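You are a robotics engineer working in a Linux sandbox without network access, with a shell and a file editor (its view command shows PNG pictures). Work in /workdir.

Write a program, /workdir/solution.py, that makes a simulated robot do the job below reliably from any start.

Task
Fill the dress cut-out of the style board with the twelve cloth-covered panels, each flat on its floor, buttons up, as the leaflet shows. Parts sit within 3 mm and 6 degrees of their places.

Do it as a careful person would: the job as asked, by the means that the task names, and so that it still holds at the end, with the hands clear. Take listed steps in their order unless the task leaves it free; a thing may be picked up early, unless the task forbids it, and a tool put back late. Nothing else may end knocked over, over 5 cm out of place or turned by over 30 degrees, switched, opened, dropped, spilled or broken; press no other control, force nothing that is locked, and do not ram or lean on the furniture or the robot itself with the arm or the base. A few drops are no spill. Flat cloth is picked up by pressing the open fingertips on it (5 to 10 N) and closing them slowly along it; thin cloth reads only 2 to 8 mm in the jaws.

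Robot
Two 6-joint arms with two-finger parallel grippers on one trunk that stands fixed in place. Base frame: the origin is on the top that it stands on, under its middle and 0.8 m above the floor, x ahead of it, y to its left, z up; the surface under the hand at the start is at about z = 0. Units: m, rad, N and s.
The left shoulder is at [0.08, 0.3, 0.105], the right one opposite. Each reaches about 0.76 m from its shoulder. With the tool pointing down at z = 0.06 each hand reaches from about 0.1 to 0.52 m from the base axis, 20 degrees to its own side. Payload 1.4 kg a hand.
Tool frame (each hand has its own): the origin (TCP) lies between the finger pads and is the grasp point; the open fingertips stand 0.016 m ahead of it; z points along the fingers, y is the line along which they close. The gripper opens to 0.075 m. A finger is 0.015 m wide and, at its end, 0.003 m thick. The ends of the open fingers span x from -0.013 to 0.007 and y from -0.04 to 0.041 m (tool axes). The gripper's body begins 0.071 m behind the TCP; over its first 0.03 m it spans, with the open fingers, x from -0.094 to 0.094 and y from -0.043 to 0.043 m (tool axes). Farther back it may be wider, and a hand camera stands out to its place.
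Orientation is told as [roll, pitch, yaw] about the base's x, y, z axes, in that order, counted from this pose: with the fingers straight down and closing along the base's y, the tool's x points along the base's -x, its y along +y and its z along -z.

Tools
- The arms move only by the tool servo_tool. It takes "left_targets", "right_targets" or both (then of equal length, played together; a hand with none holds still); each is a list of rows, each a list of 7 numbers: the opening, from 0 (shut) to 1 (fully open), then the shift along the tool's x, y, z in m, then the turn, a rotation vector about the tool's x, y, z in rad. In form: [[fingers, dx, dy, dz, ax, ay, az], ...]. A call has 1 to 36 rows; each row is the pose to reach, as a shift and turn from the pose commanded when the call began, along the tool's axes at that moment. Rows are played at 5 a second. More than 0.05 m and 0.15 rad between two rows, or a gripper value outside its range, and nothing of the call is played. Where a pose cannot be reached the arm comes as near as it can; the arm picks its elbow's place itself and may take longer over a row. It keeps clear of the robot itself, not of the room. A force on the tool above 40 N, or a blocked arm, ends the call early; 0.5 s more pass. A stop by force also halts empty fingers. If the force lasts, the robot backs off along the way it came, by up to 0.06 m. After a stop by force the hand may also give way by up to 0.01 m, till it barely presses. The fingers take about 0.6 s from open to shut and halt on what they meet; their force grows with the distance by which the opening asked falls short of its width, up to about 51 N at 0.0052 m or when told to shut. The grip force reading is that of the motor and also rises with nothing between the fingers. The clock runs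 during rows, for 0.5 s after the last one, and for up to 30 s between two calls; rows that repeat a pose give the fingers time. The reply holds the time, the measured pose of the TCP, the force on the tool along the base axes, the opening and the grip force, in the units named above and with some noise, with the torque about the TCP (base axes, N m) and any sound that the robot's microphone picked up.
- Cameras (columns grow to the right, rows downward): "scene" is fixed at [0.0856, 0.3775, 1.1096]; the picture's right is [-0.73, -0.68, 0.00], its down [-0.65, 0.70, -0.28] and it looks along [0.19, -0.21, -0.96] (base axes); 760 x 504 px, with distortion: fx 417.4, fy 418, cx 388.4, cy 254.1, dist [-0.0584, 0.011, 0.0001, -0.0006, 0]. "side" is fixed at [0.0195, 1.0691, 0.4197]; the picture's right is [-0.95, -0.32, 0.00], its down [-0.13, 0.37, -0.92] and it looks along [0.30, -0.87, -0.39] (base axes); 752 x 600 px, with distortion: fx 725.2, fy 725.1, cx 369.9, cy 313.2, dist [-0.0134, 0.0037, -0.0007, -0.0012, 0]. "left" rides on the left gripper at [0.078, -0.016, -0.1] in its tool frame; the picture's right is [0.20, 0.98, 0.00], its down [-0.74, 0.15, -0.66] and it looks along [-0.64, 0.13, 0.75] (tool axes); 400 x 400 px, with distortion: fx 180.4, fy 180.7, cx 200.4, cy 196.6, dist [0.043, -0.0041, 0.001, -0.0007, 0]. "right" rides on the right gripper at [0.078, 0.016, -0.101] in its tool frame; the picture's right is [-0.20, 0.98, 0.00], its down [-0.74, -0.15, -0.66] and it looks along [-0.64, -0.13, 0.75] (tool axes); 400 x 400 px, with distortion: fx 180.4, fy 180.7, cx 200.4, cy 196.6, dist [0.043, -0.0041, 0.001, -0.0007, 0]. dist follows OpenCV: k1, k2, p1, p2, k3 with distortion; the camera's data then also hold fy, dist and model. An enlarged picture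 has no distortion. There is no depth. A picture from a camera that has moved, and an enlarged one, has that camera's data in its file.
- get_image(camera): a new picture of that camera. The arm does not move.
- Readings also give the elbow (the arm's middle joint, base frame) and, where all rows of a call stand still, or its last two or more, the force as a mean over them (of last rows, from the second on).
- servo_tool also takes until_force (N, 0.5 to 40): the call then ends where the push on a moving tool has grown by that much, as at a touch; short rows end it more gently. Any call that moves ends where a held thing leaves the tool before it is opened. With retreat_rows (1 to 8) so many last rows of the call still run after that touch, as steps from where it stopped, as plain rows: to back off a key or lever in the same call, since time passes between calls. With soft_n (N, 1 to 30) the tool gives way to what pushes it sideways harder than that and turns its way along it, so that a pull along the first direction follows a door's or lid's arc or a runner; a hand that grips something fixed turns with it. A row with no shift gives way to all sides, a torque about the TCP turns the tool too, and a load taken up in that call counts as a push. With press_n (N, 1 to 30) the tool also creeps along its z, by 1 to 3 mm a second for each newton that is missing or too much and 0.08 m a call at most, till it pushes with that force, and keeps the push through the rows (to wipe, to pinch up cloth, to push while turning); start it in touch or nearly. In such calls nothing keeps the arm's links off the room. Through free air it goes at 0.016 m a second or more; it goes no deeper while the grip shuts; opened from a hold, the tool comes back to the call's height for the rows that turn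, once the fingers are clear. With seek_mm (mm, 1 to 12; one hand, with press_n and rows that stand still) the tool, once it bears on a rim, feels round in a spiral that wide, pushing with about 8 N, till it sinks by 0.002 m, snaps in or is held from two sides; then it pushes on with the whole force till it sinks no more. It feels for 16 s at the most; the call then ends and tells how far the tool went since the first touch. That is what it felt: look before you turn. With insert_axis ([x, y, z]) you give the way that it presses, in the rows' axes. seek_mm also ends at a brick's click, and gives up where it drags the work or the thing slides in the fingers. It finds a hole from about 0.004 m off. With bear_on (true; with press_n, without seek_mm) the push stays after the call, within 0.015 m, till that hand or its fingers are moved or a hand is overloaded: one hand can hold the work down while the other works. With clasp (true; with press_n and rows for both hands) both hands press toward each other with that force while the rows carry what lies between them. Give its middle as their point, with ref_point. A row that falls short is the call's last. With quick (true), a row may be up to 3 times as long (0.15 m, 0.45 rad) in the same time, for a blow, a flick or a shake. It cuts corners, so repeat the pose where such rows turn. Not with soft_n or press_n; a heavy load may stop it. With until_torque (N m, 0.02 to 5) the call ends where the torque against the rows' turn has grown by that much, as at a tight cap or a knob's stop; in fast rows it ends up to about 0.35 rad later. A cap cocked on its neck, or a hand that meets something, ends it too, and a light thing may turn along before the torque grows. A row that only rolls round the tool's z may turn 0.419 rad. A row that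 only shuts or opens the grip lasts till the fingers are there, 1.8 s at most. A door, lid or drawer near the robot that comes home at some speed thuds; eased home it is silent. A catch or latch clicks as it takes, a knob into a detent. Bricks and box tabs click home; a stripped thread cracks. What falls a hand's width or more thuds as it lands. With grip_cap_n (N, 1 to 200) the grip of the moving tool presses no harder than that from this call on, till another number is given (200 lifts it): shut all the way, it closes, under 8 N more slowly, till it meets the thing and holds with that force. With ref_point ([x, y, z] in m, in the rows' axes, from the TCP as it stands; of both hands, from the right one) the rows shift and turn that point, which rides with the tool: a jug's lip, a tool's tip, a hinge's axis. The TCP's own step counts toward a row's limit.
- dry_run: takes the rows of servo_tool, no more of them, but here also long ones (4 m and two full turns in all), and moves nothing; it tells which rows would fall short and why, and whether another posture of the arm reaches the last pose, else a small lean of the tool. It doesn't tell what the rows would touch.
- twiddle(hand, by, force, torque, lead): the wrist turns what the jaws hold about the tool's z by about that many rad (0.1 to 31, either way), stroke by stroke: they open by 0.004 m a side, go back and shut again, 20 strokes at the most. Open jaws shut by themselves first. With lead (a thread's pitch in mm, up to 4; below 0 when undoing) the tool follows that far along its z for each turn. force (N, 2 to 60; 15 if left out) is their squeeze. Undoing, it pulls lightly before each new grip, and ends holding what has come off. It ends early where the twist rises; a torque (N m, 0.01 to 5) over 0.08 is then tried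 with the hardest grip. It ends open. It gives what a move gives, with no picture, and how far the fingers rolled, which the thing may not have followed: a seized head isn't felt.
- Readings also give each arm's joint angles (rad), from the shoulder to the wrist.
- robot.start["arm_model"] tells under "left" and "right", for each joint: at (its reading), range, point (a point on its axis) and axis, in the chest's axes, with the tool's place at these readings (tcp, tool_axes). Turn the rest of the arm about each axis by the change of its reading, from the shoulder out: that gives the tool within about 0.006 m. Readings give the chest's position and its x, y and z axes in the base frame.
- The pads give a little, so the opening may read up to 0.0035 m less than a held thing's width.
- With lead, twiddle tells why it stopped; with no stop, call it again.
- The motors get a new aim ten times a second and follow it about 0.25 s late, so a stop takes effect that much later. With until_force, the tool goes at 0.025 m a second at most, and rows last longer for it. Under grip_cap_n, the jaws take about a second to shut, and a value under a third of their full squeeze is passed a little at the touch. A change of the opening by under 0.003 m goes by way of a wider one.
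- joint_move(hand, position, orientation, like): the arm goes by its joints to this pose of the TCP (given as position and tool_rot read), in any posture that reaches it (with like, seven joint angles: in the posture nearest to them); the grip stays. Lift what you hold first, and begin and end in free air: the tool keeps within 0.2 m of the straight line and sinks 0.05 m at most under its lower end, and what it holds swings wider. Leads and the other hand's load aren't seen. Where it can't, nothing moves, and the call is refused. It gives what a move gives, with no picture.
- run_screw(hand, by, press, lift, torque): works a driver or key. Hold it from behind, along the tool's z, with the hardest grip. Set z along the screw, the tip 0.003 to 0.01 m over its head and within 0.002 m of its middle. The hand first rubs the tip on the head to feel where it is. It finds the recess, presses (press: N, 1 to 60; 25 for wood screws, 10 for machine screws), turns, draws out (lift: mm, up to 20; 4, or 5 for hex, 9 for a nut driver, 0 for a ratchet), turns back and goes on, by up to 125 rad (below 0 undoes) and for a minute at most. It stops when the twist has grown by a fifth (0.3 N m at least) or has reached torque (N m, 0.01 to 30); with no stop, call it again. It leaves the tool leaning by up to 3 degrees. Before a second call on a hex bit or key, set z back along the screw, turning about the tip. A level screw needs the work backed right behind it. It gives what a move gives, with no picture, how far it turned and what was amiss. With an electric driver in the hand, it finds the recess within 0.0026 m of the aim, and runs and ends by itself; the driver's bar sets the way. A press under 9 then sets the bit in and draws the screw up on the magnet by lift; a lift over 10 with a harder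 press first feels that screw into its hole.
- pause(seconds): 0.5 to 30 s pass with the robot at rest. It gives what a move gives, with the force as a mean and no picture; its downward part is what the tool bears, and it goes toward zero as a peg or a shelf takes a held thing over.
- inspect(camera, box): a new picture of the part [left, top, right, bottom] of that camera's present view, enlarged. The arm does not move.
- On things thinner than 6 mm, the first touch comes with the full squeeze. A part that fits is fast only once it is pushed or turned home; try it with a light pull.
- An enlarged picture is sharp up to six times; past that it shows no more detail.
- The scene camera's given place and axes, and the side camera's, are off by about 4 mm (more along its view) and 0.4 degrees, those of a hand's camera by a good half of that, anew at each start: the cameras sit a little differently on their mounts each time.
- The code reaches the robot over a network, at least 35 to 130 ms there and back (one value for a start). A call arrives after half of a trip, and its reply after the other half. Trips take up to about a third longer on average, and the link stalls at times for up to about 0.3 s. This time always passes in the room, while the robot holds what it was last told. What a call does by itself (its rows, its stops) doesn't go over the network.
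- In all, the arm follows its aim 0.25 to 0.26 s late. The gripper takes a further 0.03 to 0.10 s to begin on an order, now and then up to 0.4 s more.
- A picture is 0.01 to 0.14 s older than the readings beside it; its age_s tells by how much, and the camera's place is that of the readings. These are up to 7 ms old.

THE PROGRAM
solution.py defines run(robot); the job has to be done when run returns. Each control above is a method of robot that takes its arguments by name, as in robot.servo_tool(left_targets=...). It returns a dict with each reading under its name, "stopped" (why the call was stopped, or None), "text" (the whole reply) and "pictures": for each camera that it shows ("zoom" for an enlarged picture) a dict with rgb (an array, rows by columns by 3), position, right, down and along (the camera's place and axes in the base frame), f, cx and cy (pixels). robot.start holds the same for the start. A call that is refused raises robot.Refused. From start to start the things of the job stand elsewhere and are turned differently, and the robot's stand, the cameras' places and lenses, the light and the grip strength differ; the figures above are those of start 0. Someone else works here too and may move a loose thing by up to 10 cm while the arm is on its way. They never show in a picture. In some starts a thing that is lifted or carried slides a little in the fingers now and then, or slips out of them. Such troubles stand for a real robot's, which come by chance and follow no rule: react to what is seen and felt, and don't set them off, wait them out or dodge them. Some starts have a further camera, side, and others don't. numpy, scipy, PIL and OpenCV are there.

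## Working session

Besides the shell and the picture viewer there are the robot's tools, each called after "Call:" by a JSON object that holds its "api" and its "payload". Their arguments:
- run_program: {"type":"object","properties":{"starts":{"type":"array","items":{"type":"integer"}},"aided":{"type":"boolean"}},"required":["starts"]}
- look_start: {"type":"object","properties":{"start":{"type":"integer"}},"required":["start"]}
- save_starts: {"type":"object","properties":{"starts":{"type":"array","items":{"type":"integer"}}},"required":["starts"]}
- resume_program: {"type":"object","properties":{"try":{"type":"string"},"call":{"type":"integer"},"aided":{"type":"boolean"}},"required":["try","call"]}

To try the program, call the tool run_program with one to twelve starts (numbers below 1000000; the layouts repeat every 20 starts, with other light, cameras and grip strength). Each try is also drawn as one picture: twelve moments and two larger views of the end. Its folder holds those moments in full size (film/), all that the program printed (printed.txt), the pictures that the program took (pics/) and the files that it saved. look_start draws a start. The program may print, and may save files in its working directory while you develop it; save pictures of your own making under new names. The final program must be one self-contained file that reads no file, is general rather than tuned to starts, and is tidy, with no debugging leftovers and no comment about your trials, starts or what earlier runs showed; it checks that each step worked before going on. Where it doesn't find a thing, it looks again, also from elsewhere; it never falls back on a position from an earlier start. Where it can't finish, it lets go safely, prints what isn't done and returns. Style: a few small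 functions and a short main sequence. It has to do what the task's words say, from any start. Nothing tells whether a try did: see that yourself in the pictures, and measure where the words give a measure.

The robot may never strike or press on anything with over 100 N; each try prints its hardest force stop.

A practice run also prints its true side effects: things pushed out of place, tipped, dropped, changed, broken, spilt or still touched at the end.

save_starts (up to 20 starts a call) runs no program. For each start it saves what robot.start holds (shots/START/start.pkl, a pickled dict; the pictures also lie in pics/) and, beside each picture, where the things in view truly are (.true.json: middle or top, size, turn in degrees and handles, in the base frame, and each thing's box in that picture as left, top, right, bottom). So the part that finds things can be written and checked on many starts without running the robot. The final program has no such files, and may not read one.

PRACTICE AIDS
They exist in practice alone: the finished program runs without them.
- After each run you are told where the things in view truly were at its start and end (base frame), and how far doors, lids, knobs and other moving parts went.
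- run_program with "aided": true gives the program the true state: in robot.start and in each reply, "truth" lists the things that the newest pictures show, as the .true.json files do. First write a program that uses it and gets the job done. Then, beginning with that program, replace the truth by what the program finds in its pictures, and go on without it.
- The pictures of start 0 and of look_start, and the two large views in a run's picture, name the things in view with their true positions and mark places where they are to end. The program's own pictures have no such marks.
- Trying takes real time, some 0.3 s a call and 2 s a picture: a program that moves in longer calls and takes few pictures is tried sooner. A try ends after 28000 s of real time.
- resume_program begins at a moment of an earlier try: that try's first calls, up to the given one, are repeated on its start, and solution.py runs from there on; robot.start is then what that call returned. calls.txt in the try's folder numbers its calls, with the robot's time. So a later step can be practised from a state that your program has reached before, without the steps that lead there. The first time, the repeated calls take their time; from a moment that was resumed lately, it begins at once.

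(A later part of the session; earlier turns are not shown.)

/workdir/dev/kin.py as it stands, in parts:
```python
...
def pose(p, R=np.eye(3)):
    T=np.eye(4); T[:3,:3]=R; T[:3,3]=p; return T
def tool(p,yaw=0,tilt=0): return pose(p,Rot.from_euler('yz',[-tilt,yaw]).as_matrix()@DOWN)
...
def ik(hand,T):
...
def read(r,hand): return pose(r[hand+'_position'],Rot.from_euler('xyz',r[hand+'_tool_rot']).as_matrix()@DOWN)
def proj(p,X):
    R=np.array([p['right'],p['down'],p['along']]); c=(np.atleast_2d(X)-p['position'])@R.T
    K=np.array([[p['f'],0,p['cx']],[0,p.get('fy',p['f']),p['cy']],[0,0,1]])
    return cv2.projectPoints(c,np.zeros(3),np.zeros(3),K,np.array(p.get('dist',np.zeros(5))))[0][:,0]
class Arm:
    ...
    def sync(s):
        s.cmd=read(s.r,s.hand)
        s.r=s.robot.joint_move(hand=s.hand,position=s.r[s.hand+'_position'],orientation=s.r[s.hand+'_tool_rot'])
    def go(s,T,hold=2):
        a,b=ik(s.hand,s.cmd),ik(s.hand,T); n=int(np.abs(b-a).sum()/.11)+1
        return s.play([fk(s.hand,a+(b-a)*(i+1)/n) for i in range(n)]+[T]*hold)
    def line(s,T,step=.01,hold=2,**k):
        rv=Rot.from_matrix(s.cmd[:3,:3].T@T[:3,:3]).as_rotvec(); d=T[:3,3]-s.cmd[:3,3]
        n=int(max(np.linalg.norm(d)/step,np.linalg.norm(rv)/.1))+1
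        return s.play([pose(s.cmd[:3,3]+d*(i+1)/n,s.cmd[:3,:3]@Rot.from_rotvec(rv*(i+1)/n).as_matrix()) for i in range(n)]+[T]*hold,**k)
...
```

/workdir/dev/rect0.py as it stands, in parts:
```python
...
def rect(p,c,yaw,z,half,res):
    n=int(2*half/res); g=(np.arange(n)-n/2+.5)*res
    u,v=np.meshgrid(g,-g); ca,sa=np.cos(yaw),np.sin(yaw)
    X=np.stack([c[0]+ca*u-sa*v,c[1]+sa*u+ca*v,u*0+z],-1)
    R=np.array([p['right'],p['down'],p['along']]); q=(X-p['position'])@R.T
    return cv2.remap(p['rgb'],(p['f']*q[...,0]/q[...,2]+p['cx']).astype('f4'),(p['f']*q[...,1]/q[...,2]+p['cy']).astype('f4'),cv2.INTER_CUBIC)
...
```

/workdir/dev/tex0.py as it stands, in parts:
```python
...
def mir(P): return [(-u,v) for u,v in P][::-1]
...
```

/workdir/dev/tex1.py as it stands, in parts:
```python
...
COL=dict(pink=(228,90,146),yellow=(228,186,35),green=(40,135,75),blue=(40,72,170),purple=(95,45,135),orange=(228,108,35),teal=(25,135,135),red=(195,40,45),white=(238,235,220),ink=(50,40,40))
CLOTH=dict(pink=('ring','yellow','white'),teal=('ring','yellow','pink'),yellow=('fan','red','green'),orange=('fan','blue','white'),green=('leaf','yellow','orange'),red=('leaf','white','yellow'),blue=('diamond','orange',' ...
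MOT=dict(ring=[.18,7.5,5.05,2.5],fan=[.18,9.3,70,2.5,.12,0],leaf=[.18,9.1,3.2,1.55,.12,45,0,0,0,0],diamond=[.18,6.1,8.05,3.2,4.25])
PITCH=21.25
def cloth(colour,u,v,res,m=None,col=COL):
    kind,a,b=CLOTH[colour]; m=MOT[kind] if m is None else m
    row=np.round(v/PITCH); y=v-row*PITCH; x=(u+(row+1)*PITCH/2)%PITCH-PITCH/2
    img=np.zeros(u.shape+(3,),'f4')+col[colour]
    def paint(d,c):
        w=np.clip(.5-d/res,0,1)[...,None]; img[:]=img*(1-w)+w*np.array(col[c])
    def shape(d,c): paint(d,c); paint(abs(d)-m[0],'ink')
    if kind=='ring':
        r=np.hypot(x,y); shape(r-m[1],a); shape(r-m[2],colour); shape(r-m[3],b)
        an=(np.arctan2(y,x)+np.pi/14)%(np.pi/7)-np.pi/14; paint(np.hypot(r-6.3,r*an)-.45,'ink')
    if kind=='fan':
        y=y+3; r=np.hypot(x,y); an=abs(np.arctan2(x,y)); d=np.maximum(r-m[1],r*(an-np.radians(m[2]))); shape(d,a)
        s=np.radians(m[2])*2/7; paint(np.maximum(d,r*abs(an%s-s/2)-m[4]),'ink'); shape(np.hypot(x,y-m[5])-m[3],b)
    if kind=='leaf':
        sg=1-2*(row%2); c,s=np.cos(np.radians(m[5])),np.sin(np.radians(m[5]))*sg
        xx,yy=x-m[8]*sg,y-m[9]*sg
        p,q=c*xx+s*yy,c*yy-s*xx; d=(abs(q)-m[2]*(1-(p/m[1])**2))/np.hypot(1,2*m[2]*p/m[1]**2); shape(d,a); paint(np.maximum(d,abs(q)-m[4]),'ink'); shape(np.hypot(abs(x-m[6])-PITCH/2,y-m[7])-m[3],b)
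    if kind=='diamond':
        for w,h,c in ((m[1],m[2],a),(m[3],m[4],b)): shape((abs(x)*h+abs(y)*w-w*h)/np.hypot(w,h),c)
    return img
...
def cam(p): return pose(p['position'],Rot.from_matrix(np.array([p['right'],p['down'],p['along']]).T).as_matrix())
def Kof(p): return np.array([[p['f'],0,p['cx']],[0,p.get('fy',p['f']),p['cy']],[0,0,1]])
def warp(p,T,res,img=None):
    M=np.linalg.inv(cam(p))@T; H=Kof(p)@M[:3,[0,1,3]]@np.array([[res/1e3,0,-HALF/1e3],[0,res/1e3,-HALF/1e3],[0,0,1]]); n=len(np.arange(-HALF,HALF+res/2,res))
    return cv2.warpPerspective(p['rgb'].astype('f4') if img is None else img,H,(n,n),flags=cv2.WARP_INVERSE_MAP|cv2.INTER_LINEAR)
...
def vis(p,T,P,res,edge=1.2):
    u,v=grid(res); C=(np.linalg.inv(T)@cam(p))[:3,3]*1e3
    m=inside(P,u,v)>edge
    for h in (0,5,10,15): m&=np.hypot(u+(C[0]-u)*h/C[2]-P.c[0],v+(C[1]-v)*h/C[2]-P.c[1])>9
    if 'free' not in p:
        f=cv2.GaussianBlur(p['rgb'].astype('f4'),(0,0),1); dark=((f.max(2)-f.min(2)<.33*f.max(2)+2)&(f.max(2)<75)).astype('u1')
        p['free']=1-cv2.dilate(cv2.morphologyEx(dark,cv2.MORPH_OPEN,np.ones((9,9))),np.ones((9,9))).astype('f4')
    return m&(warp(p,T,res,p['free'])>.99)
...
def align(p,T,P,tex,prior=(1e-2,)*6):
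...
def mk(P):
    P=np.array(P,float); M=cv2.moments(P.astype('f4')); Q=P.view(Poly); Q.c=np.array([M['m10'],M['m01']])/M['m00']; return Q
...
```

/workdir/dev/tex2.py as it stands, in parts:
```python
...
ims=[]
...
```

View /workdir/pics/a.png

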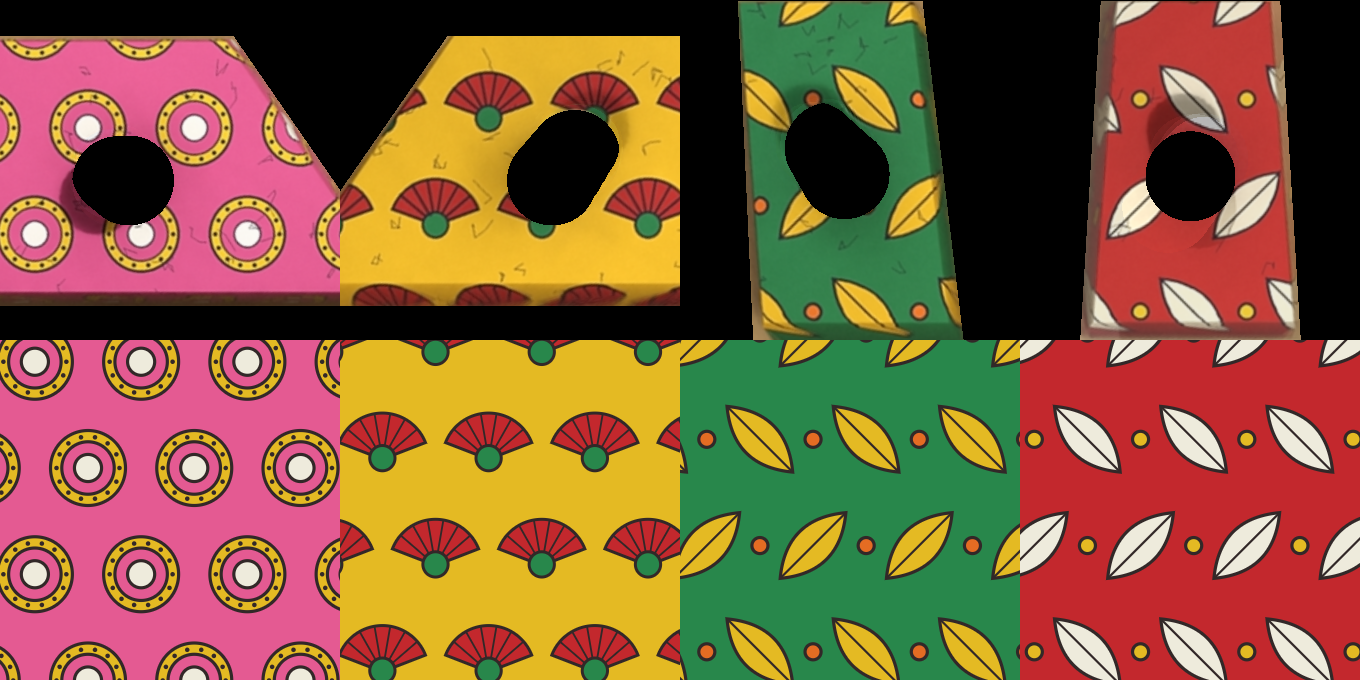

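```bash
cd /workdir; cat > dev/tex3.py <<'E'
from tex1 import *
from scipy.ndimage import map_coordinates, gaussian_filter1d
OUT,M,MED=pickle.load(open('dev/al2.pkl','rb'))
P,o,L=OUT['pink flounce']; a=np.linspace(0,2*np.pi,360,endpoint=False)
for cu,cv_ in ((21.25,42.5),(31.875,21.25)):
    pr=map_coordinates(np.nan_to_num(MED['pink flounce'][...,0],nan=200),[(cv_-o[1]+6.35*np.sin(a)+56)/.2,(cu-o[0]+6.35*np.cos(a)+56)/.2],order=1)
    print('dots',[i for i in range(360) if pr[i]==np.roll(pr,8-i)[:17].min()])
EDG={}
for n,(P,o,L) in OUT.items():
    e=np.roll(P,-1,0)-P; ln=np.hypot(*e.T); t=e/ln[:,None]; nn=np.c_[t[:,1],-t[:,0]]
    lines=[]; info=[]
    W=[(warp(d[3],T,.1),(np.linalg.inv(T)@cam(d[3]))[:3,3]*1e3,vis(d[3],T,mk(P),.1,-4)) for d,T,_,q in L]
    for k in range(len(P)):
        pts=[]
        for im,C,m in W:
            if (C[:2]-P[k])@nn[k]>0: continue
            for s0 in np.arange(3,ln[k]-6,3):
                s=np.arange(s0,s0+3,.3)[:,None]; w=np.arange(-3,3,.05)[None]
                X=[(P[k][i]+t[k][i]*s+nn[k][i]*w+56)/.1 for i in (1,0)]
                if map_coordinates(m.astype('u1'),X,order=0).min()<1: continue
                pr=np.array([map_coordinates(im[...,c],X,order=1).mean(0) for c in range(3)]).T
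                g=np.linalg.norm(gaussian_filter1d(pr@(np.eye(3)-.7/3),3,axis=0,order=1),axis=1); pts.append((s0+1.35,w[0,g.argmax()]))
        pts=np.array(pts)
        if len(pts)<4: info.append('none'); lines.append((P[k]-.5*nn[k],t[k])); EDG[n,k]=np.zeros((0,2)); continue
        c=np.array([0,np.median(pts[:,1])])
        for sg in (.6,.3,.15,.1,.1):
            r=pts[:,1]-np.polyval(c,pts[:,0]); c=np.polyfit(*pts.T,1,w=1/(1+(r/sg)**2))
        info.append(f'{len(pts)}:{np.median(abs(r)):.2f}'); lines.append((P[k]+c[1]*nn[k],t[k]+c[0]*nn[k]))
        g=abs(r)<.3; EDG[n,k]=P[k]+pts[g,:1]*t[k]+pts[g,1:]*nn[k]+o
    V=np.array([lines[k][0]+lines[k][1]*np.linalg.solve(np.c_[lines[k][1],-lines[k-1][1]],lines[k-1][0]-lines[k][0])[0] for k in range(len(P))])
    print(n,np.ptp(V,axis=0).round(2),' '.join(f'({a:.2f},{b:.2f})' for a,b in V-V.min(0)),*info)
pickle.dump(EDG,open('dev/edg.pkl','wb'))
for f in sorted({l[0][4] for n in OUT for l in OUT[n][2]}):
    print(f,np.array([T[2,3]-d[2]['foot_top_z'][0] for n in OUT for d,T,_,q in OUT[n][2] if d[4]==f and d[1]=='scene'])*1e3//.1/10)
E
python3 dev/tex3.py
cat > dev/board1.py <<'E'
from tex1 import *
from scipy.ndimage import map_coordinates, gaussian_filter1d
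from scipy.optimize import least_squares
H=np.array([(95.9,-138.6),(59.9,-86.3),(52,-21),(67.9,-21),(34,24),(34,45.5),(46.1,90.2),(87.9,70.6),(104.7,108.8),(51.8,132.8),(21.7,138.6),(0,106.3)])
def full(H): return np.vstack([H,(H[:-1]*[-1,1])[::-1]])
D=[d[:4] for f in sorted(glob.glob('runs/00[46]*/zooms.pkl')) for d in pickle.load(open(f,'rb')) if d[0].startswith('dress') and d[1] in('scene',)]
def measure(p,T,P,span):
    e=np.roll(P,-1,0)-P; ln=np.hypot(*e.T); t=e/ln[:,None]; nn=np.c_[t[:,1],-t[:,0]]; out=[]; g=p['rgb'].astype('f4').mean(2)
    M=Kof(p)@(np.linalg.inv(cam(p))@T)[:3,[0,1,3]]@np.diag([1e-3,1e-3,1])
    for k in range(len(P)):
        for s in np.arange(2,ln[k]-2,2):
            w=np.arange(-span,span,.05); X=np.c_[P[k]+t[k]*s+nn[k]*w[:,None],w*0+1]@M.T; X=X[:,:2]/X[:,2:]
            if X.min()<2 or X[:,0].max()>g.shape[1]-3 or X[:,1].max()>g.shape[0]-3: continue
            pr=gaussian_filter1d(map_coordinates(g,X.T[::-1],order=1),5,order=1); i=pr.argmax()
            if pr[i]>1 and 3<i<len(w)-4: out.append((k,*X[i]))
    return np.array(out)
def resid(p,T,P,m):
    M=Kof(p)@(np.linalg.inv(cam(p))@T)[:3,[0,1,3]]@np.diag([1e-3,1e-3,1]); X=np.c_[m[:,1:],m[:,0]*0+1]@np.linalg.inv(M).T; X=X[:,:2]/X[:,2:]
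    e=np.roll(P,-1,0)-P; t=e/np.hypot(*e.T)[:,None]; nn=np.c_[t[:,1],-t[:,0]]; k=m[:,0].astype(int)
    return ((X-P[k])*nn[k]).sum(1)
G={}
for d in D: G.setdefault(tuple(d[3]['position']),[]).append(d)
G=list(G.values())
def TT(g,x): t=g[0][2]; return pose([t['centre'][0]+x[0]/1e3,t['centre'][1]+x[1]/1e3,.021+x[3]/1e3],Rot.from_euler('zxy',[t['yaw']+x[2],x[4],x[5]],degrees=True).as_matrix())
X=np.zeros((len(G),6)); MS=[]
for i,g in enumerate(G):
    p=g[0][3]; from rect0 import rect
    im=rect(p,g[0][2]['centre'],-np.pi/2,.021,.2,.001)[...,2].astype('f4'); tm=np.ones((310,230),'f4'); cv2.fillPoly(tm,[(full(H)*[1,-1]+[115,155]).round().astype('i4')],0)
    s=cv2.matchTemplate(im,tm,cv2.TM_CCOEFF_NORMED); j,k=np.unravel_index(s.argmax(),s.shape); X[i,:2]=45-j,85-k
    for span in (4,2,1.):
        ms=[measure(d[3],TT(g,X[i]),full(H),span) for d in g]
        X[i]=least_squares(lambda x:np.r_[np.concatenate([resid(d[3],TT(g,x),full(H),m) for d,m in zip(g,ms)]),x[4:]*.3],X[i],loss='cauchy',f_scale=span/6).x
    MS.append(ms)
def f(x):
    h=x[:24].reshape(-1,2); Xs=x[24:].reshape(-1,6)
    return np.concatenate([resid(d[3],TT(g,xx),full(h),m) for g,ms,xx in zip(G,MS,Xs) for d,m in zip(g,ms)]+[Xs[:,4:].ravel()*.3]+[np.array([h[-1,0],h[0,1]+139,h[10,1]-139])]*30)
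r=least_squares(f,np.r_[(H*139/138.6).ravel(),X.ravel()],loss='soft_l1',f_scale=.1); print(r.x[:24].reshape(-1,2).T,np.median(abs(r.fun))); print([g[0][3]['position'][2] for g in G]); print(r.x[24:].reshape(-1,6))
E
python3 dev/board1.py
```

```text
dots [1, 25, 51, 77, 103, 129, 155, 181, 205, 231, 257, 283, 309, 335]
dots [0, 26, 51, 77, 103, 129, 154, 180, 205, 231, 257, 283, 309, 334]
pink bodice [49.88 92.  ] (49.88,60.08) (27.99,92.00) (0.00,86.39) (5.95,45.33) (18.01,0.02) (49.86,0.00) 80:0.18 73:0.08 58:0.19 50:0.07 41:0.01 138:0.14
yellow bodice [49.86 91.26] (0.00,0.00) (32.56,0.07) (44.23,43.86) (49.86,85.50) (21.54,91.26) (0.04,58.92) 36:0.04 48:0.09 34:0.10 46:0.20 44:0.10 90:0.11
green sleeve [56.56 59.06] (50.82,59.06) (0.00,35.89) (16.08,0.00) (56.56,19.07) 56:0.15 55:0.13 104:0.14 120:0.18
blue sleeve [56.77 59.29] (0.00,19.20) (40.42,0.00) (56.77,35.97) (5.75,59.29) 100:0.19 20:0.08 57:0.17 128:0.16
purple waistband [66.37 20.24] (0.02,0.00) (66.37,0.08) (65.98,20.19) (0.00,20.24) 25:0.44 28:0.16 77:0.09 5:0.04
orange peplum [64.63 42.11] (64.50,42.11) (31.71,42.06) (0.00,0.00) (64.63,0.39) 53:0.05 66:0.05 105:0.87 112:0.10
teal peplum [64.85 45.58] (0.30,0.00) (64.85,0.04) (31.92,43.66) (0.00,45.58) 130:0.14 48:0.05 27:1.73 61:0.40
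blue gore [41.77 64.37] (41.77,64.37) (8.10,64.24) (0.00,0.10) (37.44,0.00) 70:0.10 114:0.19 26:0.10 79:0.24
red gore [39.68 64.07] (0.00,0.00) (39.68,0.02) (34.99,64.05) (4.73,64.07) 44:0.04 129:0.15 68:0.06 80:0.14
green gore [41.73 64.51] (4.82,0.14) (41.73,0.00) (33.97,64.45) (0.00,64.51) 26:0.12 75:0.17 83:0.13 147:0.13
yellow flounce [93.73 50.86] (93.68,50.84) (35.25,50.86) (0.00,0.01) (93.73,0.00) 148:0.09 90:0.21 80:0.00 133:0.11
pink flounce [93.51 50.1 ] (0.00,0.06) (93.51,0.00) (58.89,50.06) (0.10,50.10) 213:0.16 19:0.14 103:0.11 155:0.09
runs/006_start15/zooms.pkl [15.1 19.2 14.8 18.8 19.5 14.4 19.1 16.6 12.9 17.6 17.8 16.5]
runs/006_start18/zooms.pkl [ 9.3 11.7 10.9 10.3  1.8  7.4 11.2 10.2  9.9  9.8  9.7 11.1]
runs/006_start2/zooms.pkl [12.  16.  13.5 15.7 -7.9  9.2 16.5 13.1 12.5 13.2 14.  13.8]
runs/006_start4/zooms.pkl [2.8 6.8 4.2 5.7 4.6 2.5 6.7 2.6 2.7 5.4 5.1 5.6]
[[  96.163   60.015   52.106   68.196   34.127   34.018   46.028   87.884  105.003   52.059   21.875   -0.036]
 [-138.994  -86.759  -21.15   -21.109   23.959   45.588   90.577   70.613  108.929  132.922  138.994  106.112]] 0.06699706979591724
[np.float64(1.0786), np.float64(1.1016), np.float64(1.1052), np.float64(1.0591), np.float64(1.0806)]
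[[ 1.458  3.769 -0.015  5.171  0.362  0.224]
 [-1.579  1.934 -0.08  -2.728 -0.029  0.056]
 [ 0.623 -9.004  0.236 -0.678 -0.323 -0.021]
 [ 2.476  5.587  0.169  0.336  0.261 -0.082]
 [-5.506  2.677 -0.056 -6.784  0.331  0.41 ]]
```

```bash
cd /workdir; python3 - <<'E'
import re
s=open('dev/tex1.py').read()
s=s.replace("MOT=dict(ring=[.18,7.5,5.05,2.5],fan=[.18,9.3,70,2.5,.12,0],leaf=[.18,9.1,3.2,1.55,.12,45,0,0,0,0],diamond=[.18,6.1,8.05,3.2,4.25])","MOT=dict(ring=[.3,7.5,5.25,2.7],fan=[.3,9.25,69,2.5,.2,.2],leaf=[.3,9.3,3.85,1.6,.2,45,0,0,0,0],diamond=[.3,6.5,8.15,3.4,4.25])")
s=s.replace("s=np.radians(m[2])*2/7; paint(np.maximum(d,r*abs(an%s-s/2)-m[4]),'ink')","s=np.radians(m[2])/4; paint(np.maximum(d,r*abs((an+s/2)%s-s/2)-m[4]),'ink')")
open('dev/tex1.py','w').write(s)
E
python3 dev/tex2.py 2>&1 | grep -v -E "^(pink|blue|green|red|teal|purple)"
cat > dev/tex4.py <<'E'
from tex1 import *
from tex0 import mir
from scipy.ndimage import map_coordinates, gaussian_filter1d
from scipy.optimize import least_squares
OUT,M,MED=pickle.load(open('dev/al2.pkl','rb'))
bod=[(0,46),(34,46),(46,91),(52,133),(22,139),(0,106)]; slv=[(46,91),(88,71),(105,109),(52,133)]
pep=[(0,-21),(68,-21),(34,24),(0,24)]; gor=[(21,-87),(60,-87),(52,-21),(16,-21)]; flo=[(0,-139),(96,-139),(60,-87),(0,-87)]
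NOM={'pink bodice':mir(bod),'yellow bodice':bod,'green sleeve':mir(slv),'blue sleeve':slv,'purple waistband':[(-34,24),(34,24),(34,46),(-34,46)],'orange peplum':mir(pep),'teal peplum':pep,'blue gore':mir(gor),'red gore':[(-21,-87),(21,-87),(16,-21),(-16,-21)],'green gore':gor,'yellow flounce':mir(flo),'pink flounce':flo}
allp=[]; ims=[]
for n,(P0,o,L) in OUT.items():
    N=np.array(NOM[n],float); cen=mk(N).c; P=N-cen; sh=mk(P0).c
    e=np.roll(P,-1,0)-P; ln=np.hypot(*e.T); t=e/ln[:,None]; nn=np.c_[t[:,1],-t[:,0]]
    W=[(warp(d[3],T,.1),(np.linalg.inv(T)@cam(d[3]))[:3,3]*1e3,vis(d[3],T,mk(P0),.1,-4)) for d,T,_,q in L]
    for span in (1.5,.7):
        pts=[]
        for k in range(len(P)):
            for im,C,m in W:
                tan=-(C[:2]-P[k]-sh)@nn[k]/C[2]
                if tan<0: continue
                for s0 in np.arange(3,ln[k]-4,1):
                    s=np.arange(s0,s0+1,.2)[:,None]; w=np.arange(-span,span,.05)[None]-.9
                    X=[(P[k][i]+sh[i]+t[k][i]*s+nn[k][i]*w+56)/.1 for i in (1,0)]
                    if map_coordinates(m.astype('u1'),X,order=0).min()<1: continue
                    w2=np.arange(-3,0,.3)[None]; tm=cloth(n.split()[0],*[P[k][i]+sh[i]+o[i]+t[k][i]*s+nn[k][i]*w2 for i in (0,1)],.3)
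                    if abs(tm-COL[n.split()[0]]).max()>1: continue
                    pr=np.array([map_coordinates(im[...,c],X,order=1).mean(0) for c in range(3)]).T
                    g=np.linalg.norm(gaussian_filter1d(pr@(np.eye(3)-.7/3),3,axis=0,order=1),axis=1); pts.append((*nn[k],w[0,g.argmax()]+sh@nn[k],tan,k))
        pts=np.array(pts)
        f=lambda x: pts[:,2]-pts[:,:2]@x[:2]+x[2]+.6*np.minimum(pts[:,3],1)
        r=least_squares(f,[*sh,.7],loss='cauchy',f_scale=.12); sh=r.x[:2]
    allp.append(np.c_[pts[:,3],pts[:,:2]@sh-pts[:,2]])
    print(n,'cen',cen.round(2),'lattice at cen',((sh+o)%[21.25,42.5]).round(2),'inset',r.x[2].round(2),[(int((pts[:,4]==k).sum()),round(float(np.median(r.fun[pts[:,4]==k])),2)) for k in range(len(P)) if (pts[:,4]==k).any()])
    d,T,_,q=[l for l in L if l[0][1]!='scene'][1]; p=d[3]; T=T@pose([*sh/1e3,0])
    pr=lambda X: proj(p,(np.array(X)/1e3)@T[:3,:3].T+T[:3,3]); c=pr([[0,0,0]])[0]; Z=2.5
    im=cv2.warpAffine(p['rgb'],np.array([[Z,0,160-Z*c[0]],[0,Z,160-Z*c[1]]]),(320,320),flags=cv2.INTER_CUBIC); im=np.clip(im*1.6,0,255).astype('u1')
    a=np.linspace(0,6.28,24)
    for X in [np.c_[8*np.cos(a),8*np.sin(a),a*0+4],np.c_[8*np.cos(a),8*np.sin(a),a*0+12],np.array([[0,0,16]]),np.c_[P,P[:,0]*0-14],np.c_[P,P[:,0]*0]]:
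        for x in (pr(X)-c)*Z+160: cv2.circle(im,tuple(x.round().astype(int)),1,(255,255,255),-1)
    ims.append(im)
A=np.vstack(allp)
for a in np.arange(0,1,.1): m=(A[:,0]>a)&(A[:,0]<a+.1); print(round(a,1),m.sum(),np.median(A[m,1]).round(2) if m.any() else '')
cv2.imwrite('pics/a.png',np.vstack([np.hstack(ims[i:i+4]) for i in (0,4,8)])[...,::-1])
E
python3 dev/tex4.py
```

```text
[ WARN:0@68.848] global loadsave.cpp:1063 imwrite_ Unsupported depth image for selected encoder is fallbacked to CV_8U.
ring [ 0.318  7.497  5.243  2.711 -0.013 -0.009  0.018 -0.004  0.009 -0.01 ] 0.36923232265672595
fan [ 0.301  9.245 68.679  2.529  0.035  0.241  0.09   0.007  0.03   0.012  0.095 -0.009] 0.5419738942629052
leaf [ 0.321  9.283  3.855  1.604  0.221 45.009  0.011 -0.012  0.006 -0.001  0.045  0.066  0.026  0.088 -0.005  0.021] 0.42233049883086804
diamond [ 0.352  6.51   8.142  3.386  4.253  0.068  0.003 -0.063  0.01  -0.004  0.07 ] 0.24648209388957038
yellow bodice [0.81 0.76 0.72 0.94 0.94 0.82 0.84 0.93]
orange peplum [0.95 0.92 0.92 0.97 0.92 0.9  0.94 0.84 0.93 0.95 0.93 0.91]
yellow flounce [0.94 0.79 0.81 0.93 0.94 0.81 0.8  0.92 0.83 0.86]
pink bodice cen [-23.79  91.56] lattice at cen [18.72  5.26] inset 0.76 [(64, 0.09), (78, -0.03), (75, -0.01), (60, -0.03), (23, 0.05), (221, -0.04)]
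yellow bodice cen [23.79 91.56] lattice at cen [13.35 23.77] inset 0.67 [(8, -0.13), (99, 0.02), (74, -0.01), (24, -0.01), (56, 0.02), (155, 0.0)]
green sleeve cen [-73.06 101.71] lattice at cen [ 1.32 36.98] inset 0.77 [(90, -0.04), (115, 0.03), (208, -0.02), (242, 0.02)]
blue sleeve cen [ 73.06 101.71] lattice at cen [ 9.38 15.69] inset 0.74 [(242, -0.01), (54, -0.01), (105, 0.0), (232, 0.0)]
purple waistband cen [ 0. 35.] lattice at cen [10.22 12.78] inset 0.55 [(45, 0.05), (68, -0.02), (77, 0.08), (17, -0.38)]
orange peplum cen [-26.44  -1.  ] lattice at cen [ 5.05 16.48] inset 0.71 [(61, 0.03), (131, -0.02), (85, 0.02), (193, 0.0)]
teal peplum cen [26.44 -1.  ] lattice at cen [ 5.12 40.56] inset 0.81 [(96, -0.01), (93, 0.01), (18, -0.08), (101, 0.01)]
blue gore cen [-37.29 -54.44] lattice at cen [ 5.25 29.5 ] inset 0.72 [(115, -0.01), (225, 0.01), (30, -0.03), (136, 0.02)]
red gore cen [  0.   -55.49] lattice at cen [10.62  7.17] inset 0.74 [(32, 0.05), (225, 0.02), (39, 0.01), (143, -0.01)]
green gore cen [ 37.29 -54.44] lattice at cen [5.47 8.08] inset 0.78 [(24, 0.13), (122, -0.03), (91, 0.01), (284, -0.01)]
yellow flounce cen [ -39.69 -115.  ] lattice at cen [2.51 7.36] inset 0.56 [(465, -0.12), (153, 0.04), (96, -0.24), (249, 0.02)]
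pink flounce cen [  39.69 -115.  ] lattice at cen [ 7.79 32.82] inset 0.8 [(660, -0.01), (23, 0.09), (120, -0.02), (226, -0.0)]
0.0 964 0.73
0.1 884 0.82
0.2 939 0.9
0.3 801 0.96
0.4 767 1.03
0.5 994 1.1
0.6 684 1.11
0.7 463 1.18
0.8 93 1.2
0.9 71 1.08
```

View /workdir/pics/a.png

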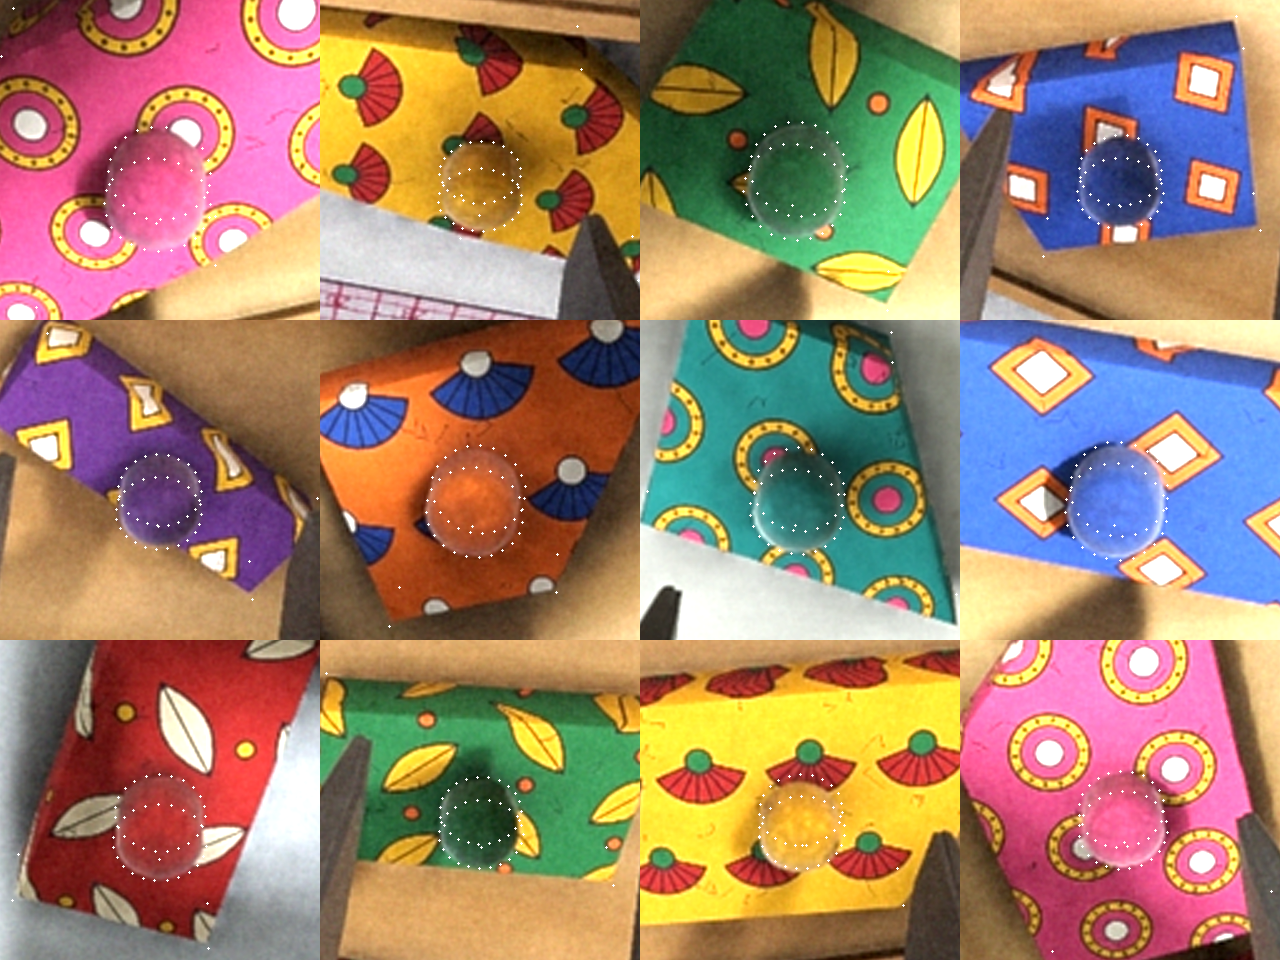

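```bash
cd /workdir
cat > dev/tex5.py <<'E'
from tex1 import *
from scipy.ndimage import map_coordinates
OUT,M,MED=pickle.load(open('dev/al2.pkl','rb'))
P,o,L=OUT['yellow flounce']; a=np.radians(np.arange(-90,91))
for cu,cv_ in ((0,0),(10.625,21.25),(42.5,0)):
  for rad in (5,8):
    pr=map_coordinates(np.nan_to_num(MED['yellow flounce'][...,0],nan=200),[(cv_-2.76-o[1]+rad*np.cos(a)+56)/.2,(cu-o[0]+rad*np.sin(a)+56)/.2],order=1)
    print('ribs',rad,[i-90 for i in range(181) if pr[i]==np.roll(pr,6-i)[:13].min()])
  r=np.arange(-4,11,.05); pr=map_coordinates(np.nan_to_num(MED['yellow flounce'].sum(2),nan=200),[(cv_-2.76-o[1]+r*np.cos(.16)+56)/.2,(cu-o[0]+r*np.sin(.16)+56)/.2],order=3); print([round(r[i],2) for i in range(len(r)) if pr[i]==np.roll(pr,20-i)[:41].min() and pr[i]<260])
rows=[]
for n,(P,o,L) in OUT.items():
    for d,T,_,q in L:
        if d[1]=='scene': continue
        t=d[2]; T0=pose([*t['centre'][:2],t['foot_top_z'][0]+.014],Rot.from_euler('z',t['yaw'],degrees=True).as_matrix())
        E=T0@np.linalg.inv(T); C=cam(d[3]); Rt=C[:3,:3]
        rd=[x for x in pickle.load(open(d[4],'rb')) if x[1]==d[1] and np.allclose(x[3]['position'],d[3]['position'])][0]; H=read(rd[4],d[1]); Dt=np.linalg.inv(H)@E@H; q=ik(d[1],H)
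        rows.append((d[4][14:16],d[1],*q.round(2),'| dp',*((E@H-H)[:3,3]*1e3).round(1),'| tool rot',*Rot.from_matrix(Dt[:3,:3]).as_rotvec(degrees=True).round(1),'| lag',*((H-rd[5])[:3,3]*1e3).round(1)))
for r in sorted(rows)[::3]: print(*r)
E
python3 dev/tex5.py
```

```text
ribs 5 [-71, -51, -31, -11, 9, 31, 52, 70, 86]
ribs 8 [-89, -70, -50, -31, -10, 10, 30, 51, 70]
[np.float64(-2.55), np.float64(-1.1), np.float64(0.85), np.float64(2.5), np.float64(5.15), np.float64(6.25), np.float64(8.95)]
ribs 5 [-70, -50, -31, -10, 9, 31, 52, 70]
ribs 8 [-70, -50, -31, -10, 10, 30, 51, 70, 90]
[np.float64(-2.55), np.float64(-1.0), np.float64(2.55), np.float64(4.5), np.float64(7.25), np.float64(8.9)]
ribs 5 [-90, -70, -50, -30, -10, 10, 30, 51, 71]
ribs 8 [-86, -70, -50, -31, -10, 10, 31, 51, 70]
[np.float64(-2.55), np.float64(2.5), np.float64(5.65), np.float64(6.75), np.float64(8.9)]
15 left 0.18 0.64 1.17 1.32 -0.0 0.37 | dp 2.8 -0.5 4.4 | tool rot 1.5 1.0 -2.4 | lag 2.4 -18.7 -5.1
15 left 0.36 0.65 1.17 1.32 -0.01 1.06 | dp 1.6 0.3 3.3 | tool rot 2.3 -0.4 -2.2 | lag 6.2 -17.7 -6.7
15 left 0.53 0.75 0.98 1.4 -0.0 1.4 | dp 0.1 -8.4 2.5 | tool rot 1.3 -0.7 -1.6 | lag 8.9 -18.9 -3.5
15 left 0.7 0.31 1.67 1.18 -0.01 -1.19 | dp 3.2 -0.8 3.3 | tool rot -0.2 1.9 -1.9 | lag 3.4 -14.5 -5.8
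15 right 0.44 0.67 1.1 1.36 -0.0 1.36 | dp -1.4 7.5 -2.7 | tool rot -4.0 -2.9 -2.8 | lag 0.1 -0.6 2.2
15 right 0.71 0.68 1.08 1.06 0.13 0.38 | dp 1.1 12.7 0.8 | tool rot -0.5 -4.4 -2.3 | lag -3.1 -2.0 -0.2
15 right 0.81 0.17 1.83 1.16 -0.0 0.63 | dp -0.9 12.0 -6.0 | tool rot -1.4 -4.2 -2.4 | lag -0.8 -1.6 0.4
18 left -0.22 0.58 1.27 1.28 0.0 0.6 | dp 1.6 -4.0 0.2 | tool rot -1.9 -3.9 -2.0 | lag -1.4 -14.7 -5.7
18 left 0.21 0.18 1.83 1.13 -0.0 -0.48 | dp 3.6 5.1 -0.9 | tool rot 2.0 -3.5 -1.7 | lag 0.2 -8.7 -6.1
18 right -0.09 0.68 1.09 1.36 0.01 1.06 | dp 1.6 -2.8 0.2 | tool rot 0.0 2.4 2.6 | lag 0.3 -2.6 -0.2
18 right 0.29 0.17 1.82 1.15 0.0 -0.59 | dp 0.5 -1.7 -3.7 | tool rot -2.1 -1.1 3.2 | lag 0.1 1.0 0.8
18 right 0.5 0.61 1.21 1.33 -0.0 -0.92 | dp 2.9 -4.5 -5.6 | tool rot -2.5 -1.2 2.9 | lag -2.0 0.2 -1.2
18 right 0.88 -0.03 2.04 1.14 -0.01 -0.76 | dp -0.9 -5.9 -5.7 | tool rot -2.2 -0.4 3.0 | lag -2.4 0.7 -0.2
2/ left 0.11 0.73 1.02 1.4 0.0 -1.09 | dp -1.8 -2.4 3.9 | tool rot -1.4 3.4 3.6 | lag -1.6 -0.3 -1.8
2/ left 0.27 0.84 0.81 1.48 0.0 -0.39 | dp 0.1 -0.9 4.2 | tool rot 1.1 2.9 3.7 | lag 1.2 0.1 0.8
2/ left 0.57 -0.03 2.04 1.14 0.0 -0.96 | dp 0.8 -8.0 3.6 | tool rot 0.0 3.3 3.9 | lag -1.5 -0.6 -0.5
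2/ right 0.08 0.48 1.41 1.26 0.0 -1.2 | dp -4.0 4.0 6.0 | tool rot 6.2 -2.1 -1.1 | lag -1.7 -1.6 -0.8
2/ right 0.44 0.83 0.81 1.47 0.19 1.41 | dp -3.0 14.4 5.6 | tool rot -5.2 -1.8 -1.0 | lag -1.8 2.3 -0.3
2/ right 0.48 0.83 0.81 1.47 -0.19 -1.37 | dp -0.5 8.4 5.3 | tool rot 5.8 -0.4 -2.7 | lag -1.5 -2.6 -1.9
2/ right 0.66 -0.01 2.02 1.14 -0.0 -1.15 | dp -3.6 13.5 5.7 | tool rot 5.6 -2.1 -1.7 | lag -0.8 0.2 -0.6
4/ left 0.0 0.65 1.14 1.35 0.01 0.57 | dp 2.4 1.8 -5.3 | tool rot 0.5 -1.3 1.4 | lag 1.1 -1.4 -0.3
4/ left 0.21 0.57 1.27 1.3 0.0 0.45 | dp 1.9 4.0 -4.8 | tool rot 1.0 -0.8 2.0 | lag 0.6 -0.6 0.4
4/ left 0.43 -0.08 2.08 1.15 0.01 0.9 | dp -0.1 -0.5 -6.3 | tool rot -0.3 -1.4 2.1 | lag -1.0 -0.5 0.2
4/ right 0.02 0.66 1.1 1.19 0.06 0.34 | dp -3.0 -1.0 5.4 | tool rot -1.9 -0.8 3.0 | lag 1.1 1.1 1.6
4/ right 0.36 0.09 1.91 1.15 -0.0 0.52 | dp -1.5 -0.3 3.9 | tool rot -1.3 -1.0 2.9 | lag -0.2 -0.4 0.0
4/ right 0.55 0.31 1.65 1.19 -0.0 1.22 | dp -1.2 -0.6 4.1 | tool rot -1.2 -0.0 3.2 | lag -2.3 -0.2 0.4
4/ right 0.76 0.38 1.55 1.21 -0.0 -0.71 | dp -2.1 -0.5 2.2 | tool rot -0.1 -1.3 3.3 | lag -1.1 1.8 0.7
```

```bash
cd /workdir; mkdir -p src; cat > src/a_model.py <<'E'
"""Fill the dress cut-out of the style board with its twelve panels, in the leaflet's order.

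Lengths are in mm and poses are 4 x 4 matrices. A panel's frame lies on its top face under the
button; the board's frame lies in the middle of its top face, with y toward the neckline.
"""
from functools import lru_cache

import cv2
import numpy as np
from numpy.linalg import inv, norm
from scipy.ndimage import gaussian_filter1d, map_coordinates
from scipy.optimize import linprog
from scipy.spatial.transform import Rotation

# ---------------------------------------------------------------- poses

def pose(shift=(0, 0, 0), turn=(0, 0, 0)):
    """Pose from a shift and a rotation vector or matrix."""
    result = np.eye(4)
    result[:3, :3] = turn if np.ndim(turn) == 2 else Rotation.from_rotvec(turn).as_matrix()
    result[:3, 3] = shift
    return result


def twist(frame):
    """A pose's shift and rotation vector as six numbers."""
    return np.r_[frame[:3, 3], Rotation.from_matrix(frame[:3, :3]).as_rotvec()]


def apply(frame, points):
    return np.asarray(points) @ frame[:3, :3].T + frame[:3, 3]


def up(height):
    return pose((0, 0, height))


def spin(angle):
    return pose(turn=(0, 0, angle))


def heading(frame):
    return np.arctan2(frame[1, 0], frame[0, 0])


def slope(frame):
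    return np.arccos(np.clip(frame[2, 2], -1, 1))


def levelled(frame, height):
    return pose((*frame[:2, 3], height)) @ spin(heading(frame))


def at_height(points, height):
    return np.c_[points, np.full(len(points), height)]


def mirrored(outline):
    return [(-x, y) for x, y in reversed(outline)]


def normals(outline):
    """Outward normals of an anticlockwise polygon's sides."""
    sides = np.roll(outline, -1, 0) - outline
    return sides[:, ::-1] * (1, -1) / norm(sides, axis=1, keepdims=True)


# ---------------------------------------------------------------- the dress

BOARD_TOP, CUT_DEPTH, THICK, BUTTON_RADIUS, BUTTON_TOP = 21.0, 8.0, 14.0, 8.0, 16.0
HALF_DRESS = [(96, -139), (60, -87), (52, -21), (68, -21), (34, 24), (34, 46), (46, 91),
              (88, 71), (105, 109), (52, 133), (22, 139)]
DRESS = np.array(HALF_DRESS + [(0, 106)] + mirrored(HALF_DRESS), float)
CARD = np.array([(120, -160), (120, 160), (-120, 160), (-120, -160)], float)
WALL_PLAY, PANEL_PLAY = 0.2, 0.5    # the cut-out is this much larger, a panel this much smaller

BODICE = [(0, 46), (34, 46), (46, 91), (52, 133), (22, 139), (0, 106)]
SLEEVE = [(46, 91), (88, 71), (105, 109), (52, 133)]
PEPLUM = [(0, -21), (68, -21), (34, 24), (0, 24)]
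GORE = [(21, -87), (60, -87), (52, -21), (16, -21)]
FLOUNCE = [(0, -139), (96, -139), (60, -87), (0, -87)]
LEAFLET = {
    "pink bodice": mirrored(BODICE), "yellow bodice": BODICE,
    "green sleeve": mirrored(SLEEVE), "blue sleeve": SLEEVE,
    "purple waistband": [(-34, 24), (34, 24), (34, 46), (-34, 46)],
    "orange peplum": mirrored(PEPLUM), "teal peplum": PEPLUM,
    "blue gore": mirrored(GORE), "green gore": GORE,
    "red gore": [(-21, -87), (21, -87), (16, -21), (-16, -21)],
    "yellow flounce": mirrored(FLOUNCE), "pink flounce": FLOUNCE,
}

REPEAT = 21.25    # the prints repeat on one staggered lattice over the whole dress
DYES = dict(pink=(228, 90, 146), yellow=(228, 186, 35), green=(40, 135, 75), blue=(40, 72, 170),
            purple=(95, 45, 135), orange=(228, 108, 35), teal=(25, 135, 135), red=(195, 40, 45),
            white=(238, 235, 220), ink=(50, 40, 40))


def rings(x, y, lean):
    """A motif is a list of signed distances, one for each dye, drawn over one another."""
    r = np.hypot(x, y)
    return [r - 7.5, r - 5.25, r - 2.7]


def fan(x, y, lean):
    r, angle = np.hypot(x, y), abs(np.arctan2(x, y))
    return [np.maximum(r - 8.95, r * (angle - np.radians(a))) for a in (70, 50, 30, 10)] + [r - 2.55]


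def leaf(x, y, lean):
    along, across = (x + lean * y) / np.sqrt(2), abs(y - lean * x) / np.sqrt(2)
    blade = (across - 3.85 * (1 - (along / 9.3) ** 2)) / np.hypot(1, 0.089 * along)
    return [np.maximum(blade, -across - 0.1), np.hypot(abs(x) - REPEAT / 2, y) - 1.6]


def diamond(x, y, lean):
    d = 0.781 * abs(x) + 0.625 * abs(y)
    return [d - 5.08, d - 2.65]


PRINTS = dict(pink=(rings, "yellow pink white"), teal=(rings, "yellow teal pink"),
              yellow=(fan, "red red red red green"), orange=(fan, "blue blue blue blue white"),
              green=(leaf, "yellow orange"), red=(leaf, "white yellow"),
              blue=(diamond, "orange white"), purple=(diamond, "yellow white"))


def cloth(colour, x, y, step):
    """The printed cloth of a ground colour at the dress coordinates x, y."""
    motif, dyes = PRINTS[colour]
    row = np.round((y - 1) / REPEAT)
    shapes = motif((x + (row + 1) * REPEAT / 2) % REPEAT - REPEAT / 2, y - 1 - row * REPEAT, row % 2 * 2 - 1)
    image = np.zeros((*x.shape, 3)) + DYES[colour]
    for shape, dye in zip(shapes, dyes.split()):
        for distance, paint in ((shape, dye), (abs(shape) - 0.3, "ink")):
            image += np.clip(0.5 - distance / step, 0, 1)[..., None] * (DYES[paint] - image)
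    return np.float32(image)


class Panel:
    def __init__(self, name):
        self.name = name
        moments = cv2.moments(np.float32(LEAFLET[name]))
        middle = np.array([moments["m10"], moments["m01"]]) / moments["m00"]
        self.outline = LEAFLET[name] - middle
        self.seat = pose((*middle, THICK - CUT_DEPTH))    # its place, in the board's frame
        self.laid = None     # where it was last seen in the cut-out, in the board's frame
        self.loose = None    # where it was last seen elsewhere, in the base frame

    @lru_cache(maxsize=None)
    def face(self, step):
        """The top face on a grid: points, colours and which points lie clear of the edge."""
        (x0, y0), (nx, ny) = self.outline.min(0), np.int32(np.ptp(self.outline, axis=0) / step)
        fine = round(step / 0.25)
        x, y = np.meshgrid(x0 + 0.25 * np.arange(nx * fine), y0 + 0.25 * np.arange(ny * fine))
        image = cloth(self.name.split()[0], x + self.seat[0, 3], y + self.seat[1, 3], 0.25)
        points, image = (cv2.resize(a, (nx, ny), interpolation=cv2.INTER_AREA) for a in (np.dstack([x, y]), image))
        outside = ((points[:, :, None] - self.outline) * normals(self.outline)).sum(3).max(2)
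        return points, image, outside < -1.8

    def solids(self, frame):
        """Corners of the body and of the button."""
        angles = np.arange(12) * np.pi / 6
        circle = BUTTON_RADIUS * np.c_[np.cos(angles), np.sin(angles)]
        body = np.r_[at_height(self.outline, 0), at_height(self.outline, -THICK)]
        button = np.r_[at_height(circle * 1.12, 0), at_height(circle * 1.12, 13), at_height(circle * 0.7, BUTTON_TOP)]
        return [apply(frame, body), apply(frame, button)]

E
cat > dev/e3.py <<'E'
def run(robot):
    out=[]; S=robot.start
    a=Arm(robot,'left'); a.sync()
    C=S['pictures']['side']['position']; p=np.array([.3,.5,.16]); d=C-p; d/=np.linalg.norm(d)
    z=np.array([0,0,-1.]); z-=d*(d@z); z/=np.linalg.norm(z)
    for R,g in ((np.c_[np.cross(d,z),d,z],0.),(np.c_[-d,np.cross(z,-d),z],.21)):
        a.grip=g; a.go(pose(p,R)); print(a.r['text'][:200].replace('\n','|'),a.r['text'][-200:].replace('\n','|'))
        for dz,h in ((.0,45),(.06,150)):
            u,v=proj(S['pictures']['side'],p+[0,0,dz])[0]
            out.append((robot.inspect(camera='side',box=[max(0,int(u-h)),max(0,int(v-h)),int(u+h),int(v+h)])['pictures']['zoom'],a.r))
    a.go(tool([.2,.7,.15],1.2))
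    for g in (1,.5,.21,0):
        a.grip=g; a.line(a.cmd,hold=4)
        out.append((robot.inspect(camera='left',box=[130,120,270,260])['pictures']['zoom'],a.r))
    a.go(tool([-.08,.52,.18],2.1)); print(a.r['text'][:200].replace('\n','|'),a.r['text'][-200:].replace('\n','|'))
    a.go(tool([.4,.3,.14],0))
    a.line(tool([.47,.3,.14],0)); print(a.r['text'][:200].replace('\n','|'),a.r['text'][-250:].replace('\n','|'),a.r['stopped'])
    a.line(tool([.35,.3,.14],0)); print(a.r['text'][:100].replace('\n','|'))
    print([t for t in robot.inspect(camera='left',box=[0,200,200,400])['truth'] if 'leaf' in t['name']])
    pickle.dump(out,open('zooms.pkl','wb'))
E
cat dev/kin.py dev/e3.py > solution.py
```

```text
(no output)
```

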